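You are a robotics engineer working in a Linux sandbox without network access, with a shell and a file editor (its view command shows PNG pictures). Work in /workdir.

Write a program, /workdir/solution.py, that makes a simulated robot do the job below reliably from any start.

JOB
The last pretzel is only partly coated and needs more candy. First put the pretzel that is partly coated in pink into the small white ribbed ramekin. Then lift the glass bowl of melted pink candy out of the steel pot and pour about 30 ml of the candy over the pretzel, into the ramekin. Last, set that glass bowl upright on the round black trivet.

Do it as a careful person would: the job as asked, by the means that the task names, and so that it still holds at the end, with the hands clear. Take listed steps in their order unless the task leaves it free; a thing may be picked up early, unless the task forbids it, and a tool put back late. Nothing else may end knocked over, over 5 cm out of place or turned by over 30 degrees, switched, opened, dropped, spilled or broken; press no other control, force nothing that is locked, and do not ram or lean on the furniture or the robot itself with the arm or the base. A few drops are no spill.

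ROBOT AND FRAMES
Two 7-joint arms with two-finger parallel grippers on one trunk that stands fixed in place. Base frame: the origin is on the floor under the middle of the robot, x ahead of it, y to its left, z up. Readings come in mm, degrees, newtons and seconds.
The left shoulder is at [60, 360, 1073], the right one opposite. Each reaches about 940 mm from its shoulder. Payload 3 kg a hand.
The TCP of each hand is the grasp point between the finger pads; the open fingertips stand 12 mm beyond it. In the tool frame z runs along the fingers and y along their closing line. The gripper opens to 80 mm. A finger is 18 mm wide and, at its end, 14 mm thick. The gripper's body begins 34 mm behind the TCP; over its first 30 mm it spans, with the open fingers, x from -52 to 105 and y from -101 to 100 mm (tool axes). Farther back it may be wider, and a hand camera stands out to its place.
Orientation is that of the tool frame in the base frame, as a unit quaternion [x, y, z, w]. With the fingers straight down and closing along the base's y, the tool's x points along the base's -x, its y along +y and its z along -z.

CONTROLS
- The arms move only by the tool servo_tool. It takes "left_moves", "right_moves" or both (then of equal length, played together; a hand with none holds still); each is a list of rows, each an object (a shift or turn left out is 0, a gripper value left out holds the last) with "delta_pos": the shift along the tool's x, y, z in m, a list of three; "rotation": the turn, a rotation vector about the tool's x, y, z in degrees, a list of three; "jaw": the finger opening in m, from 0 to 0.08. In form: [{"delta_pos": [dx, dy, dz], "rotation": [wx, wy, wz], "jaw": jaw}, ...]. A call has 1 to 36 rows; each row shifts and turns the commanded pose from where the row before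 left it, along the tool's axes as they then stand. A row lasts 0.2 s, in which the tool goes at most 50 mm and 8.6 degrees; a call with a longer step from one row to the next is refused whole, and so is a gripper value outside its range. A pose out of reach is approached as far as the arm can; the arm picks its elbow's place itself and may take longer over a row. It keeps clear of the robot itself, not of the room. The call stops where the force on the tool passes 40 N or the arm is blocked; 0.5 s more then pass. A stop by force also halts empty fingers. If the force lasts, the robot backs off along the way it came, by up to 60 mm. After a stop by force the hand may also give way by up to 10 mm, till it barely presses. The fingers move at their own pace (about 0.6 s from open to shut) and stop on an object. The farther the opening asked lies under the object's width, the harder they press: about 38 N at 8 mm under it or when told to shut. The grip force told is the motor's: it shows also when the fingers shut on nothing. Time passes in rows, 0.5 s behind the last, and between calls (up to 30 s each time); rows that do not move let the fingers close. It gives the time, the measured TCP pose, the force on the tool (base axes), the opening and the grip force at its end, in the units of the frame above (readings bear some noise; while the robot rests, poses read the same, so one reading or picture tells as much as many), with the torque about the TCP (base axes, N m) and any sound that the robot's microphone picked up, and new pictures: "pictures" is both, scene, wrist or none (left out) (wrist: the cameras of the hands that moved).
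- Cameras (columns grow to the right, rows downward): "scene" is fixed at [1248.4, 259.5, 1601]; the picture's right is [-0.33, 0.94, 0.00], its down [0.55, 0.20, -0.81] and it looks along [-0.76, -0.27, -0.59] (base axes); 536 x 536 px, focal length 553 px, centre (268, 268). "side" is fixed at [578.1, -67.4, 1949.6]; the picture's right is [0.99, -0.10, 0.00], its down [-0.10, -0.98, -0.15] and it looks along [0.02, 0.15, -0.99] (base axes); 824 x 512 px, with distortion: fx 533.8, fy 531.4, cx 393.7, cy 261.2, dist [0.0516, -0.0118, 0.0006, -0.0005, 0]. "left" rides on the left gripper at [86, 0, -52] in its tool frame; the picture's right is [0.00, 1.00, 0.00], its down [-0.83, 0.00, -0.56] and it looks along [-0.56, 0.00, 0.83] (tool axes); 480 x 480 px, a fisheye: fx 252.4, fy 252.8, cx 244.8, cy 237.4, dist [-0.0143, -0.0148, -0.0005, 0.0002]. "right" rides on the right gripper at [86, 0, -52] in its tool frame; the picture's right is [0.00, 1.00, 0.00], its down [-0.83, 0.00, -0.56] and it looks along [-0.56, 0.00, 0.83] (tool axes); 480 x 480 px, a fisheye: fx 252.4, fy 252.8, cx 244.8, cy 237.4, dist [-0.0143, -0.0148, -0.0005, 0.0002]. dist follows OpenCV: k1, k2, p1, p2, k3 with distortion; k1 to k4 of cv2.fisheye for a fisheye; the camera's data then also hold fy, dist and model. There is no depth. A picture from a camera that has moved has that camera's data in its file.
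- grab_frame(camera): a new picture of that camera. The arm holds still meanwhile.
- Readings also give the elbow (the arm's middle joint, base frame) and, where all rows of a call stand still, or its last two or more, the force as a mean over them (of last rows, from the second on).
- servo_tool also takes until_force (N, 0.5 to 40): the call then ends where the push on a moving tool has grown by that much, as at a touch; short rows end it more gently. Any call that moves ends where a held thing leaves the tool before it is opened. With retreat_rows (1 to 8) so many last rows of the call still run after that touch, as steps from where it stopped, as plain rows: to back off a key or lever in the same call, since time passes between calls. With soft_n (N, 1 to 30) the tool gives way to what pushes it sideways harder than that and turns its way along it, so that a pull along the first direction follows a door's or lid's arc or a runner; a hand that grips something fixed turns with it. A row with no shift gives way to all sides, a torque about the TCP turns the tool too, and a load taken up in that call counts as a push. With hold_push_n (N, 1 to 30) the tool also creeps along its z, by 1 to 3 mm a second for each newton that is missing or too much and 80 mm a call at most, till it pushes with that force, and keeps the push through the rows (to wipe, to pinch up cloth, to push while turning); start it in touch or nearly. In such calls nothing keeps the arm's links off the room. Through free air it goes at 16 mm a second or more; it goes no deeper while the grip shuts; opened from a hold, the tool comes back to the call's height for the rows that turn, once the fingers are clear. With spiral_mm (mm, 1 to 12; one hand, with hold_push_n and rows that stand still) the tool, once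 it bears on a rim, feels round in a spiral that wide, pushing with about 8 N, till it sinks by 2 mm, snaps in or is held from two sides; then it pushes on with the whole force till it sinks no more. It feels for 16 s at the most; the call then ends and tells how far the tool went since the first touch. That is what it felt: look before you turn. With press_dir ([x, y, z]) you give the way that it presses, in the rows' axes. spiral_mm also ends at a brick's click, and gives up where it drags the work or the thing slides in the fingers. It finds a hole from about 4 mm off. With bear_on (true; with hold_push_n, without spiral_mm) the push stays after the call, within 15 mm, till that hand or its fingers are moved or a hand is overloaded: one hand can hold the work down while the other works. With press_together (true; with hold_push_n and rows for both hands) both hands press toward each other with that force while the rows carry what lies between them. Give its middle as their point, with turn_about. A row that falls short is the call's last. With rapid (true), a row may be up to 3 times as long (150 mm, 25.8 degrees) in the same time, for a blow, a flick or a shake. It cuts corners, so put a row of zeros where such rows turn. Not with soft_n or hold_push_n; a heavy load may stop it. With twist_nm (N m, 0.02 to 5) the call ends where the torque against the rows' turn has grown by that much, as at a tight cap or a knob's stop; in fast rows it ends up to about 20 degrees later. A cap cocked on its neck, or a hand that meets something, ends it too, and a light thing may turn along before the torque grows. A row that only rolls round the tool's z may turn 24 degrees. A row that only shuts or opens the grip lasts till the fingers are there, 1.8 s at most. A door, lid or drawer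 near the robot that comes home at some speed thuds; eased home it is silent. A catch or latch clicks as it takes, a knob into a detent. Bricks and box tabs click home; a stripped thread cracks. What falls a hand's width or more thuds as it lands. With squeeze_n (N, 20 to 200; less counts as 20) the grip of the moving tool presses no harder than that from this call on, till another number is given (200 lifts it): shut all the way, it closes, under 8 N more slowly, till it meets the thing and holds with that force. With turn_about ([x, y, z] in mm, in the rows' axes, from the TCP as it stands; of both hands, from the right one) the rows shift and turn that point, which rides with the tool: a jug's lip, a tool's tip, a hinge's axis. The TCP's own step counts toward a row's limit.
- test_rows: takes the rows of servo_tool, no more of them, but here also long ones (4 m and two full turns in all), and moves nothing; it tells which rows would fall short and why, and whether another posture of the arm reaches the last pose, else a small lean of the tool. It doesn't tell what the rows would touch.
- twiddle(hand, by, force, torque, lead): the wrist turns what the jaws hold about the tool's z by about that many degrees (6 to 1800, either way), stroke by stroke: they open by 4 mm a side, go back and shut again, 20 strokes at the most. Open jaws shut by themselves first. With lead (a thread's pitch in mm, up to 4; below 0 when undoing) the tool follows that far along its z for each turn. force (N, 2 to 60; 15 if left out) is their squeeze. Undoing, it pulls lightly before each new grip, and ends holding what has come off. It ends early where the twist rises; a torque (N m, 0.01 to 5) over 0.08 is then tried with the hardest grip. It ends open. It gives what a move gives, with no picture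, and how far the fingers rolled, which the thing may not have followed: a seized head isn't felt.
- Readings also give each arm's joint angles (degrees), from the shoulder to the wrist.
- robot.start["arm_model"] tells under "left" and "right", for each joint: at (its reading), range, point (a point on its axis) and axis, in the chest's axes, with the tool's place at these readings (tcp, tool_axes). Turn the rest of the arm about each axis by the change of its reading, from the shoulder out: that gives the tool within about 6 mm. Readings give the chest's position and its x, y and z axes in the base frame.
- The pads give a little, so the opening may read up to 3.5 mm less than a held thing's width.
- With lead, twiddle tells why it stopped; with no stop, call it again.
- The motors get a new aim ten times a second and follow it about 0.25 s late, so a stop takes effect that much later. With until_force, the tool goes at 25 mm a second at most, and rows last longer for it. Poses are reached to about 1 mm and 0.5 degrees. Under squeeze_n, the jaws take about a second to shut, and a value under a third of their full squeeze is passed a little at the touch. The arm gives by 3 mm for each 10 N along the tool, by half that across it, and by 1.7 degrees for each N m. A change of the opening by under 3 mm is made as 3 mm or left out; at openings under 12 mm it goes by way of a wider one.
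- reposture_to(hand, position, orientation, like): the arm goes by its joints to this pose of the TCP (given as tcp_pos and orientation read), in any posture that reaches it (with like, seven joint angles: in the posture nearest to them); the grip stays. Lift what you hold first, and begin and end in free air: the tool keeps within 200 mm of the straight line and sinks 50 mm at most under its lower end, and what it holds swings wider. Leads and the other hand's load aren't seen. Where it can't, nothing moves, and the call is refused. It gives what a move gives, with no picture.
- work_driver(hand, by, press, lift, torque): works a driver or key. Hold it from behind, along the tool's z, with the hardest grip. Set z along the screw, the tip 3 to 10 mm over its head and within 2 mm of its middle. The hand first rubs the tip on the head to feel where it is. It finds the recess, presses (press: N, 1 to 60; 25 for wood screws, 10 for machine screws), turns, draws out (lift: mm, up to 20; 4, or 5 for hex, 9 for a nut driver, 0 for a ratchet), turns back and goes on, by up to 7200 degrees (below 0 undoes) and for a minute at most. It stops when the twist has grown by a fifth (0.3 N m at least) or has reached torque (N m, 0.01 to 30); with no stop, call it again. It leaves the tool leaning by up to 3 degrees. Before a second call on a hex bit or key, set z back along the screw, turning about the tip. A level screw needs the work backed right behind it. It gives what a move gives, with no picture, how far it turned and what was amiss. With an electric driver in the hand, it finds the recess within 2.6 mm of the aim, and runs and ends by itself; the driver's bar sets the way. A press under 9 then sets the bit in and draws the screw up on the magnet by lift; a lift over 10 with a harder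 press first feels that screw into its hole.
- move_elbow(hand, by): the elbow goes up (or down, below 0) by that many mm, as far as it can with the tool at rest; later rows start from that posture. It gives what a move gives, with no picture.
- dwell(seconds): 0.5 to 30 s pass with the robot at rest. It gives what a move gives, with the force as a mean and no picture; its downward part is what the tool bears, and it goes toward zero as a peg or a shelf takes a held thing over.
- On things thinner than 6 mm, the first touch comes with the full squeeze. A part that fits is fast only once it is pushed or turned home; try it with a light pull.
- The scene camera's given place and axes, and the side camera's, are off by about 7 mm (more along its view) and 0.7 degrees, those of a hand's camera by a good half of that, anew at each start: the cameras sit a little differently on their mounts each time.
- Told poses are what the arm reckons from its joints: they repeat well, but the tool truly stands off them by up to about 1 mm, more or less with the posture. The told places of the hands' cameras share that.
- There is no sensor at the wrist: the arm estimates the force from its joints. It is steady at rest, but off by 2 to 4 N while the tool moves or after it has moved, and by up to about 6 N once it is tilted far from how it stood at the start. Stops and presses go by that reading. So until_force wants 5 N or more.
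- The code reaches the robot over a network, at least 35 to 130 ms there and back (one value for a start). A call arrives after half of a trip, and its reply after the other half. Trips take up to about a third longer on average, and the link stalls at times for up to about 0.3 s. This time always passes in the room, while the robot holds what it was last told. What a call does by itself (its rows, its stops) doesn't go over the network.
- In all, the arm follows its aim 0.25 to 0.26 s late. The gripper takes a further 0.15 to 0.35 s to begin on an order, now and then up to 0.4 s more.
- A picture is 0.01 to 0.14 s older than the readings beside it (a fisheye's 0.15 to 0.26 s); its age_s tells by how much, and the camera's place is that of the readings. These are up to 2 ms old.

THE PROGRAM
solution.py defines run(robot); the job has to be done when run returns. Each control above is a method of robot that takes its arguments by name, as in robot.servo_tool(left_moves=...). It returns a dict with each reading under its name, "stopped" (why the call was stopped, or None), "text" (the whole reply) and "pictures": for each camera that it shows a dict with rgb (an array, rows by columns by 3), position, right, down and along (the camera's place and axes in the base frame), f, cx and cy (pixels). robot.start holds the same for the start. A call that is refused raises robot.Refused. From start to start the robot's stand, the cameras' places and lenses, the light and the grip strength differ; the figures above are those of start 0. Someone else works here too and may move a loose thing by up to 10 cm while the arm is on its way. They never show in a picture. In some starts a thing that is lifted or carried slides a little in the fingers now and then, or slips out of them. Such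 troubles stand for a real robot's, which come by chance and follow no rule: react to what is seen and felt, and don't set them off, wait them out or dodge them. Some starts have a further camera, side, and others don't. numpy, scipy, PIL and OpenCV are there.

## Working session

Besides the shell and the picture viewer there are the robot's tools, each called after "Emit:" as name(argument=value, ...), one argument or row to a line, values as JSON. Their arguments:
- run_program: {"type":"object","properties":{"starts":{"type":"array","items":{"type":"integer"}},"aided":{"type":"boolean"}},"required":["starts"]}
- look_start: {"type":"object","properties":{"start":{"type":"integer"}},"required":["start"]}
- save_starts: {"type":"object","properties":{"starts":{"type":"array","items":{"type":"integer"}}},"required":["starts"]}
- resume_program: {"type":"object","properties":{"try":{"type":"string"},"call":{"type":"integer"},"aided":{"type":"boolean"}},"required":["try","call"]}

Start 0 reads:
time_s: 0.0
left_tcp_pos: [471.8, 111.9, 1277.8]
left_orientation: [0.0, 1.0, 0.0, 0.0]
left_wrist_force: [0.0, 0.0, 0.0]
left_wrist_torque: [0.0, 0.0, 0.0]
left_finger_gap: 80.0
left_gripper_force: 0.0
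left_joint angles: [21.2, -13.1, 8.4, 102.5, 1.9, 90.5, 29.4]
left_elbow: [62.9, 346.1, 1398.9]
right_tcp_pos: [523.8, -255.8, 1207.8]
right_orientation: [0.0, 1.0, 0.001, 0.001]
right_wrist_force: [0.0, 0.0, 0.0]
right_wrist_torque: [0.0, 0.0, 0.0]
right_finger_gap: 80.0
right_gripper_force: 0.1
right_joint angles: [5.6, -15.6, 6.1, 115.4, 1.7, 80.0, 11.2]
right_elbow: [52.9, -352.0, 1398.9]
chest position: [0.0, -0.1, 1073.0]
chest axes: [[1.0, 0.0, 0.0], [0.0, 1.0, 0.0], [0.0, 0.0, 1.0]]
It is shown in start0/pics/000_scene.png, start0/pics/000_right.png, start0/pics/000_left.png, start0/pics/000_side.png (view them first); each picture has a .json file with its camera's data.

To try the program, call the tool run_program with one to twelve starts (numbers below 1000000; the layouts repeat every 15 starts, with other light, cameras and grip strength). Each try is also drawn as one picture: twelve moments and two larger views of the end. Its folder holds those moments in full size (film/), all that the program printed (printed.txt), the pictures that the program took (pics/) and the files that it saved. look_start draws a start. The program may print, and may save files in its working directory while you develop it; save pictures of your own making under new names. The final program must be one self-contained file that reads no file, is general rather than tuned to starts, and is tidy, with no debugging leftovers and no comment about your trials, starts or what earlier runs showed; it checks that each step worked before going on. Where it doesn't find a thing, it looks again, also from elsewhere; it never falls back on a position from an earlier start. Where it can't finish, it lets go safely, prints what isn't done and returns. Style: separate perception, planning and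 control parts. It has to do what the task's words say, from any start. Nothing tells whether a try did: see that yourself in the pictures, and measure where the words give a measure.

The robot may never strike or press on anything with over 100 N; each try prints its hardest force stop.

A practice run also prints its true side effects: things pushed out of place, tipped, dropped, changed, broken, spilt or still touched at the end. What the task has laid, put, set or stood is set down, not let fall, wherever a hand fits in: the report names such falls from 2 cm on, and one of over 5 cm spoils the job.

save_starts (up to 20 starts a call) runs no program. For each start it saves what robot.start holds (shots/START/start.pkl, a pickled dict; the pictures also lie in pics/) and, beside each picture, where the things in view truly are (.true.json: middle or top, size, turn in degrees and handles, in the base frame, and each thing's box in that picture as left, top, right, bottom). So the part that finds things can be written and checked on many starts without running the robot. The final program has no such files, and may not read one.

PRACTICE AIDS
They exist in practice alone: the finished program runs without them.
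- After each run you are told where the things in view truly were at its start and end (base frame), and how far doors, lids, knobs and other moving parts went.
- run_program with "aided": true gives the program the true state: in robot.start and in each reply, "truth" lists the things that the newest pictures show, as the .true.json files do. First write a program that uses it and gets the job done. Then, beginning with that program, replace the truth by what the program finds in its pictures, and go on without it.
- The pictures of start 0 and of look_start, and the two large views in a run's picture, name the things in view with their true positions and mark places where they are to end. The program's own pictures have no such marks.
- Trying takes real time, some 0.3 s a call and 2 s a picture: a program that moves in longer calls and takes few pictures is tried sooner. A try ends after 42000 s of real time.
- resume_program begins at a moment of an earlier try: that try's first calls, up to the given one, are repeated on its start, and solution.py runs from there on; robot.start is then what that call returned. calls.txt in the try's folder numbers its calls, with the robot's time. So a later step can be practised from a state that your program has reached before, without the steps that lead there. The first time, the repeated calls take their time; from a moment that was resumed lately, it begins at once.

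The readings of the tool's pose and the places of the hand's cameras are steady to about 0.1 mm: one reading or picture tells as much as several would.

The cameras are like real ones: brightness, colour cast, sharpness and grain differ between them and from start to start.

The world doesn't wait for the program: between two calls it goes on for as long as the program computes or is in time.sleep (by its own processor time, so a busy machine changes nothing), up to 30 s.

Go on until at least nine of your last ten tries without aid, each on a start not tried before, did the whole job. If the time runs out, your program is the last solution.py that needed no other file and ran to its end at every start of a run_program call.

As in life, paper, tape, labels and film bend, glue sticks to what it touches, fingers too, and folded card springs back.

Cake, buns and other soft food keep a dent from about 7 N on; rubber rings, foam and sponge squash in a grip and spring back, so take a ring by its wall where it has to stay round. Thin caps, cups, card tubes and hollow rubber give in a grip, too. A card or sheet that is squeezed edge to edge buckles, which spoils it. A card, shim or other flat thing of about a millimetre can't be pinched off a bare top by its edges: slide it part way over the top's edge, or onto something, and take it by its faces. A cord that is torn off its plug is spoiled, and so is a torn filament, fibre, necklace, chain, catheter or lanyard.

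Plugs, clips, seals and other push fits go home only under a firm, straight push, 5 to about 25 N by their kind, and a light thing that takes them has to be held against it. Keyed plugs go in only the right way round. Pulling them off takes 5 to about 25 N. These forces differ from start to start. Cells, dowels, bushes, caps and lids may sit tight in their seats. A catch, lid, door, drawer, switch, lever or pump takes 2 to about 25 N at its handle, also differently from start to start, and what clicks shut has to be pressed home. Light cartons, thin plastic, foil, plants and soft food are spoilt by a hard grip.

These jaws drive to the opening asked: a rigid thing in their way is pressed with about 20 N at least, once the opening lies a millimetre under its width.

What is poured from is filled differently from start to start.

```bash
cd /workdir; ls -laR . | head -50; cat start0/pics/*.json; nproc; python3 -c "import numpy, scipy, cv2, sys; print(sys.version, numpy.__version__, scipy.__version__, cv2.__version__)"
```

```text
.:
total 16
drwxr-xr-x  4 agent agent 4096 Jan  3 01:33 .
drwxr-xr-x 22 root  root  4096 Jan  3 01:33 ..
drwxr-xr-x  2 agent agent 4096 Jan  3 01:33 pics
drwxr-xr-x  3 agent agent 4096 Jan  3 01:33 start0

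./pics:
total 8
drwxr-xr-x 2 agent agent 4096 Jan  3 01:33 .
drwxr-xr-x 4 agent agent 4096 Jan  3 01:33 ..

./start0:
total 12
drwxr-xr-x 3 agent agent 4096 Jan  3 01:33 .
drwxr-xr-x 4 agent agent 4096 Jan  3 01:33 ..
drwxr-xr-x 2 agent agent 4096 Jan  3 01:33 pics

./start0/pics:
total 1816
drwxr-xr-x 2 agent agent   4096 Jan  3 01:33 .
drwxr-xr-x 3 agent agent   4096 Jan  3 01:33 ..
-rw-r--r-- 1 agent agent    269 Jan  1  1970 000_left.json
-rw-r--r-- 1 agent agent 336914 Jan  1  1970 000_left.png
-rw-r--r-- 1 agent agent    272 Jan  1  1970 000_right.json
-rw-r--r-- 1 agent agent 342597 Jan  1  1970 000_right.png
-rw-r--r-- 1 agent agent    197 Jan  1  1970 000_scene.json
-rw-r--r-- 1 agent agent 439119 Jan  1  1970 000_scene.png
-rw-r--r-- 1 agent agent    273 Jan  1  1970 000_side.json
-rw-r--r-- 1 agent agent 706196 Jan  1  1970 000_side.png
{"position": [386.4, 111.9, 1328.7], "right": [-0.0009, 1.0, -0.0006], "down": [0.8263, 0.0012, 0.5632], "along": [0.5632, 0.0, -0.8263], "f": 252.4, "cx": 244.8, "cy": 237.4, "fy": 252.8, "dist": [-0.0143, -0.0148, -0.0005, 0.0002], "model": "fisheye", "age_s": 0.232}{"position": [438.6, -255.1, 1259.8], "right": [-0.0011, 1.0, 0.0008], "down": [0.8259, 0.0005, 0.5638], "along": [0.5638, 0.0013, -0.8259], "f": 252.4, "cx": 244.8, "cy": 237.4, "fy": 252.8, "dist": [-0.0143, -0.0148, -0.0005, 0.0002], "model": "fisheye", "age_s": 0.204}{"position": [1248.4, 259.5, 1601.0], "right": [-0.3337, 0.9427, 0.0], "down": [0.5527, 0.1957, -0.8101], "along": [-0.7636, -0.2703, -0.5864], "f": 553.0, "cx": 268.0, "cy": 268.0, "age_s": 0.101}{"position": [578.1, -67.4, 1949.6], "right": [0.995, -0.0998, 0.0], "down": [-0.0986, -0.9831, -0.1542], "along": [0.0154, 0.1534, -0.988], "f": 533.8, "cx": 393.7, "cy": 261.2, "fy": 531.4, "dist": [0.0516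, -0.0118, 0.0006, -0.0005, 0], "model": "radial", "age_s": 0.043}2
3.13.15 (main, Aug  5 2026, 12:25:43) [GCC 15.3.0] 2.3.5 1.16.1 4.12.0
```

View /workdir/start0/pics/000_scene.png

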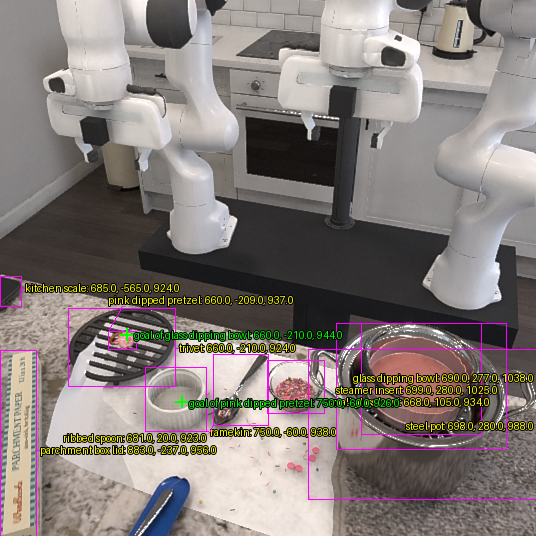

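View /workdir/start0/pics/000_side.png

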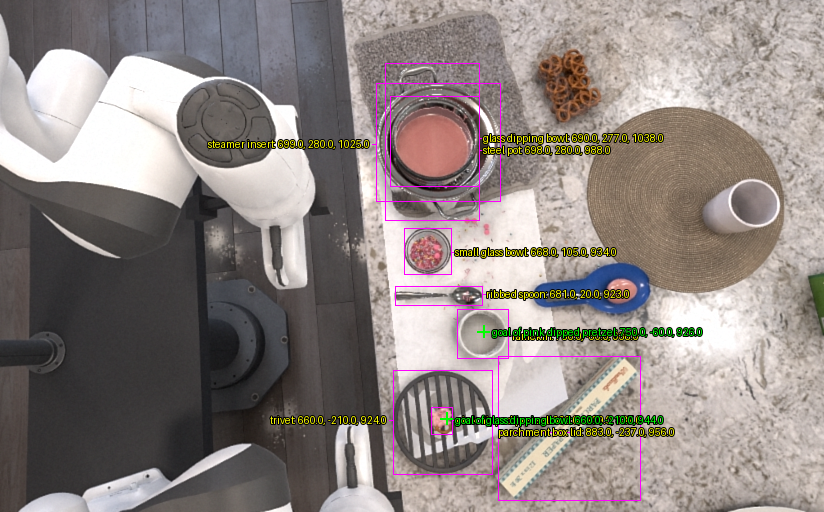

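View /workdir/start0/pics/000_left.png

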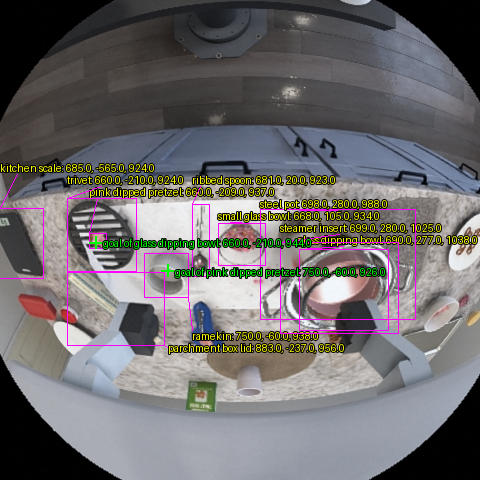

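View /workdir/start0/pics/000_right.png

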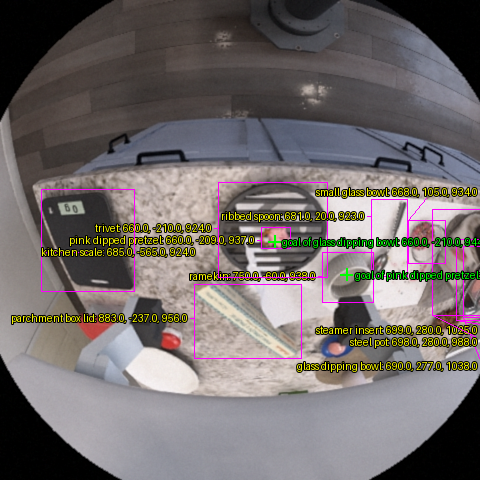

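Emit:
save_starts(
  starts=[0,1,2,3,4,5,6,7,8,9,10,11,12,13,14,15,16,17,18,19],
)

```text
shots/0: start.pkl, pics/000_scene.true.json, pics/000_right.true.json, pics/000_left.true.json, pics/000_side.true.json
shots/1: start.pkl, pics/000_scene.true.json, pics/000_right.true.json, pics/000_left.true.json, pics/000_side.true.json
shots/2: start.pkl, pics/000_scene.true.json, pics/000_right.true.json, pics/000_left.true.json, pics/000_side.true.json
shots/3: start.pkl, pics/000_scene.true.json, pics/000_right.true.json, pics/000_left.true.json, pics/000_side.true.json
shots/4: start.pkl, pics/000_scene.true.json, pics/000_right.true.json, pics/000_left.true.json, pics/000_side.true.json
shots/5: start.pkl, pics/000_scene.true.json, pics/000_right.true.json, pics/000_left.true.json, pics/000_side.true.json
shots/6: start.pkl, pics/000_scene.true.json, pics/000_right.true.json, pics/000_left.true.json, pics/000_side.true.json
shots/7: start.pkl, pics/000_scene.true.json, pics/000_right.true.json, pics/000_left.true.json, pics/000_side.true.json
shots/8: start.pkl, pics/000_scene.true.json, pics/000_right.true.json, pics/000_left.true.json, pics/000_side.true.json
shots/9: start.pkl, pics/000_scene.true.json, pics/000_right.true.json, pics/000_left.true.json, pics/000_side.true.json
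shots/10: start.pkl, pics/000_scene.true.json, pics/000_right.true.json, pics/000_left.true.json, pics/000_side.true.json
shots/11: start.pkl, pics/000_scene.true.json, pics/000_right.true.json, pics/000_left.true.json, pics/000_side.true.json
shots/12: start.pkl, pics/000_scene.true.json, pics/000_right.true.json, pics/000_left.true.json, pics/000_side.true.json
shots/13: start.pkl, pics/000_scene.true.json, pics/000_right.true.json, pics/000_left.true.json, pics/000_side.true.json
shots/14: start.pkl, pics/000_scene.true.json, pics/000_right.true.json, pics/000_left.true.json, pics/000_side.true.json
shots/15: start.pkl, pics/000_scene.true.json, pics/000_right.true.json, pics/000_left.true.json, pics/000_side.true.json
shots/16: start.pkl, pics/000_scene.true.json, pics/000_right.true.json, pics/000_left.true.json, pics/000_side.true.json
shots/17: start.pkl, pics/000_scene.true.json, pics/000_right.true.json, pics/000_left.true.json, pics/000_side.true.json
shots/18: start.pkl, pics/000_scene.true.json, pics/000_right.true.json, pics/000_left.true.json, pics/000_side.true.json
shots/19: start.pkl, pics/000_scene.true.json, pics/000_right.true.json, pics/000_left.true.json, pics/000_side.true.json
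```

```bash
cd /workdir; ls -R shots/0; cat shots/0/pics/000_side.true.json; echo; cat shots/0/pics/000_scene.true.json; echo; python3 -c "
import pickle
s=pickle.load(open('shots/0/start.pkl','rb'))
for k,v in s.items():
    if k=='pictures':
        for c,p in v.items(): print(c,{a:(b if a!='rgb' else b.shape) for a,b in p.items()})
    else: print(k,repr(v))
"
```

```text
shots/0:
pics
start.pkl

shots/0/pics:
000_left.json
000_left.png
000_left.true.json
000_right.json
000_right.png
000_right.true.json
000_scene.json
000_scene.png
000_scene.true.json
000_side.json
000_side.png
000_side.true.json
{"time_s": 0.0, "things": [{"name": "pink dipped pretzel", "centre": [660.0, -209.0, 937.0], "size": [48.0, 40.0, 12.0], "yaw": -90.0, "tilt": 0, "foot_top_z": [931.0, 943.0], "box": [431, 407, 452, 434]}, {"name": "ramekin", "centre": [750.0, -60.0, 938.0], "size": [90.0, 88.0, 46.0], "yaw": -90.0, "tilt": 0, "foot_top_z": [915.0, 961.0], "box": [457, 309, 508, 358]}, {"name": "glass dipping bowl", "centre": [690.0, 277.0, 1038.0], "size": [152.0, 150.0, 74.0], "yaw": -90.0, "tilt": 0, "foot_top_z": [1001.0, 1076.0], "box": [390, 96, 479, 186]}, {"name": "trivet", "centre": [660.0, -210.0, 924.0], "size": [180.0, 180.0, 18.0], "yaw": -90.0, "tilt": 0, "foot_top_z": [915.0, 933.0], "box": [393, 370, 492, 474]}, {"name": "steamer insert", "centre": [699.0, 280.0, 1025.0], "size": [217.0, 217.0, 54.0], "yaw": -79.0, "tilt": 0, "foot_top_z": [997.0, 1052.0], "box": [376, 83, 500, 201]}, {"name": "small glass bowl", "centre": [668.0, 105.0, 934.0], "size": [89.0, 87.0, 37.0], "yaw": -90.0, "tilt": 0, "foot_top_z": [915.0, 953.0], "box": [404, 228, 451, 274]}, {"name": "steel pot", "centre": [698.0, 280.0, 988.0], "size": [289.0, 213.0, 140.0], "yaw": -80.0, "tilt": 0, "foot_top_z":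 [918.0, 1059.0], "handles": [[723.0, 145.0, 1054.0], [673.0, 414.0, 1054.0]], "box": [385, 63, 479, 220]}, {"name": "ribbed spoon", "centre": [681.0, 20.0, 923.0], "size": [168.0, 36.0, 16.0], "yaw": -6.0, "tilt": 0, "foot_top_z": [915.0, 932.0], "box": [395, 286, 482, 305]}, {"name": "parchment box lid", "centre": [883.0, -237.0, 956.0], "handles": [[870.0, -220.0, 956.0]], "moves": "turns", "axis": [0.79, 0.61, 0.0], "pivot": [895.0, -253.0, 955.0], "now": -0.0, "shut_open": [0.0, 150.0], "box": [498, 356, 640, 500]}, {"name": "kitchen scale", "centre": [685.0, -565.0, 924.0], "size": [170.0, 220.0, 18.0], "yaw": -90.0, "tilt": 0, "foot_top_z": [915.0, 933.0]}]}
{"time_s": 0.0, "things": [{"name": "pink dipped pretzel", "centre": [660.0, -209.0, 937.0], "size": [48.0, 40.0, 12.0], "yaw": -90.0, "tilt": 0, "foot_top_z": [931.0, 943.0], "box": [108, 331, 136, 349]}, {"name": "ramekin", "centre": [750.0, -60.0, 938.0], "size": [90.0, 88.0, 46.0], "yaw": -90.0, "tilt": 0, "foot_top_z": [915.0, 961.0], "box": [145, 367, 206, 431]}, {"name": "glass dipping bowl", "centre": [690.0, 277.0, 1038.0], "size": [152.0, 150.0, 74.0], "yaw": -90.0, "tilt": 0, "foot_top_z": [1001.0, 1076.0], "box": [361, 323, 481, 434]}, {"name": "trivet", "centre": [660.0, -210.0, 924.0], "size": [180.0, 180.0, 18.0], "yaw": -90.0, "tilt": 0, "foot_top_z": [915.0, 933.0], "box": [68, 308, 175, 386]}, {"name": "steamer insert", "centre": [699.0, 280.0, 1025.0], "size": [217.0, 217.0, 54.0], "yaw": -79.0, "tilt": 0, "foot_top_z": [997.0, 1052.0], "box": [336, 323, 506, 449]}, {"name": "small glass bowl", "centre": [668.0, 105.0, 934.0], "size": [89.0, 87.0, 37.0], "yaw": -90.0, "tilt": 0, "foot_top_z": [915.0, 953.0], "box": [267, 360, 324, 413]}, {"name": "steel pot", "centre": [698.0, 280.0, 988.0],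 "size": [289.0, 213.0, 140.0], "yaw": -80.0, "tilt": 0, "foot_top_z": [918.0, 1059.0], "handles": [[723.0, 145.0, 1054.0], [673.0, 414.0, 1054.0]], "box": [308, 349, 536, 499]}, {"name": "ribbed spoon", "centre": [681.0, 20.0, 923.0], "size": [168.0, 36.0, 16.0], "yaw": -6.0, "tilt": 0, "foot_top_z": [915.0, 932.0], "box": [213, 354, 268, 425]}, {"name": "parchment box lid", "centre": [883.0, -237.0, 956.0], "handles": [[870.0, -220.0, 956.0]], "moves": "turns", "axis": [0.79, 0.61, 0.0], "pivot": [895.0, -253.0, 955.0], "now": -0.0, "shut_open": [0.0, 150.0], "box": [0, 350, 36, 536]}, {"name": "kitchen scale", "centre": [685.0, -565.0, 924.0], "size": [170.0, 220.0, 18.0], "yaw": -90.0, "tilt": 0, "foot_top_z": [915.0, 933.0], "box": [0, 276, 21, 306]}]}
stopped None
text 'time_s: 0.0\nleft_tcp_pos: [471.8, 111.9, 1277.8]\nleft_orientation: [0.0, 1.0, 0.0, 0.0]\nleft_wrist_force: [0.0, 0.0, 0.0]\nleft_wrist_torque: [0.0, 0.0, 0.0]\nleft_finger_gap: 80.0\nleft_gripper_force: 0.0\nleft_joint angles: [21.2, -13.1, 8.4, 102.5, 1.9, 90.5, 29.4]\nleft_elbow: [62.9, 346.1, 1398.9]\nright_tcp_pos: [523.8, -255.8, 1207.8]\nright_orientation: [0.0, 1.0, 0.001, 0.001]\nright_wrist_force: [0.0, 0.0, 0.0]\nright_wrist_torque: [0.0, 0.0, 0.0]\nright_finger_gap: 80.0\nright_gripper_force: 0.1\nright_joint angles: [5.6, -15.6, 6.1, 115.4, 1.7, 80.0, 11.2]\nright_elbow: [52.9, -352.0, 1398.9]\nchest position: [0.0, -0.1, 1073.0]\nchest axes: [[1.0, 0.0, 0.0], [0.0, 1.0, 0.0], [0.0, 0.0, 1.0]]'
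time_s 0.0
left_tcp_pos [471.8, 111.9, 1277.8]
left_orientation [0.0, 1.0, 0.0, 0.0]
left_wrist_force [0.0, 0.0, 0.0]
left_wrist_torque [0.0, 0.0, 0.0]
left_finger_gap 80.0
left_gripper_force 0.0
left_joint angles [21.2, -13.1, 8.4, 102.5, 1.9, 90.5, 29.4]
left_elbow [62.9, 346.1, 1398.9]
right_tcp_pos [523.8, -255.8, 1207.8]
right_orientation [0.0, 1.0, 0.001, 0.001]
right_wrist_force [0.0, 0.0, 0.0]
right_wrist_torque [0.0, 0.0, 0.0]
right_finger_gap 80.0
right_gripper_force 0.1
right_joint angles [5.6, -15.6, 6.1, 115.4, 1.7, 80.0, 11.2]
right_elbow [52.9, -352.0, 1398.9]
chest position [0.0, -0.1, 1073.0]
chest axes [[1.0, 0.0, 0.0], [0.0, 1.0, 0.0], [0.0, 0.0, 1.0]]
scene {'position': array([1248.4,  259.5, 1601. ]), 'right': array([-0.3337,  0.9427,  0.    ]), 'down': array([ 0.5527,  0.1957, -0.8101]), 'along': array([-0.7636, -0.2703, -0.5864]), 'f': 553.0, 'cx': 268.0, 'cy': 268.0, 'age_s': 0.101, 'rgb': (536, 536, 3)}
right {'position': array([ 438.6, -255.1, 1259.8]), 'right': array([-1.1e-03,  1.0e+00,  8.0e-04]), 'down': array([8.259e-01, 5.000e-04, 5.638e-01]), 'along': array([ 0.5638,  0.0013, -0.8259]), 'f': 252.4, 'cx': 244.8, 'cy': 237.4, 'fy': 252.8, 'dist': array([-0.0143, -0.0148, -0.0005,  0.0002]), 'model': 'fisheye', 'age_s': 0.204, 'rgb': (480, 480, 3)}
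left {'position': array([ 386.4,  111.9, 1328.7]), 'right': array([-9.e-04,  1.e+00, -6.e-04]), 'down': array([0.8263, 0.0012, 0.5632]), 'along': array([ 0.5632,  0.    , -0.8263]), 'f': 252.4, 'cx': 244.8, 'cy': 237.4, 'fy': 252.8, 'dist': array([-0.0143, -0.0148, -0.0005,  0.0002]), 'model': 'fisheye', 'age_s': 0.232, 'rgb': (480, 480, 3)}
side {'position': array([ 578.1,  -67.4, 1949.6]), 'right': array([ 0.995 , -0.0998,  0.    ]), 'down': array([-0.0986, -0.9831, -0.1542]), 'along': array([ 0.0154,  0.1534, -0.988 ]), 'f': 533.8, 'cx': 393.7, 'cy': 261.2, 'fy': 531.4, 'dist': array([ 0.0516, -0.0118,  0.0006, -0.0005,  0.    ]), 'model': 'radial', 'age_s': 0.043, 'rgb': (512, 824, 3)}
arm_model {'left': {'at': [21.2, -13.13, 8.42, 102.54, 1.92, 90.46, 29.41], 'range': [[-164.0, 164.0], [-99.0, 99.0], [-164.0, 164.0], [6.0, 174.0], [-164.0, 164.0], [-33.0, 179.0], [-209.0, 119.0]], 'point': [[60.0, 360.0, 0.0], [60.0, 360.0, 0.0], [-6.9, 386.0, 307.7], [62.8, 346.0, 326.3], [395.4, 155.3, 411.8], [395.4, 155.3, 411.8], [472.0, 112.0, 304.8]], 'axis': [[0.0, 0.0, -1.0], [0.3616, 0.9323, 0.0], [0.2118, -0.0821, -0.9739], [0.4907, 0.8707, 0.0333], [-0.871, 0.4911, -0.008], [0.4912, 0.8711, -0.0003], [0.0002, 0.0002, 1.0]], 'slides': [False, False, False, False, False, False, False], 'tcp': [472.0, 112.0, 204.8], 'tool_axes': [[-1.0, 0.0001, 0.0002], [0.0001, 1.0, -0.0002], [-0.0002, -0.0002, -1.0]]}, 'right': {'at': [5.64, -15.62, 6.09, 115.43, 1.72, 80.04, 11.2], 'range': [[-164.0, 164.0], [-99.0, 99.0], [-164.0, 164.0], [6.0, 174.0], [-164.0, 164.0], [-33.0, 179.0], [-209.0, 119.0]], 'point': [[60.0, -360.0, 0.0], [60.0, -360.0, 0.0], [-24.7, -368.4, 304.3], [53.1, -351.9, 326.4], [437.6, -273.2, 341.7], [437.6, -273.2, 341.7], [524.0, -256.0, 234.8]], 'axis': [[0.0,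 0.0, 1.0], [-0.0982, 0.9952, 0.0], [-0.2679, -0.0264, 0.9631], [-0.1993, 0.9795, -0.0286], [0.9663, 0.1916, -0.1717], [-0.1943, 0.9809, 0.0011], [0.001, 0.0013, -1.0]], 'slides': [False, False, False, False, False, False, False], 'tcp': [524.1, -255.8, 134.8], 'tool_axes': [[-1.0, -0.0001, -0.001], [-0.0001, 1.0, 0.0013], [0.001, 0.0013, -1.0]]}}
```

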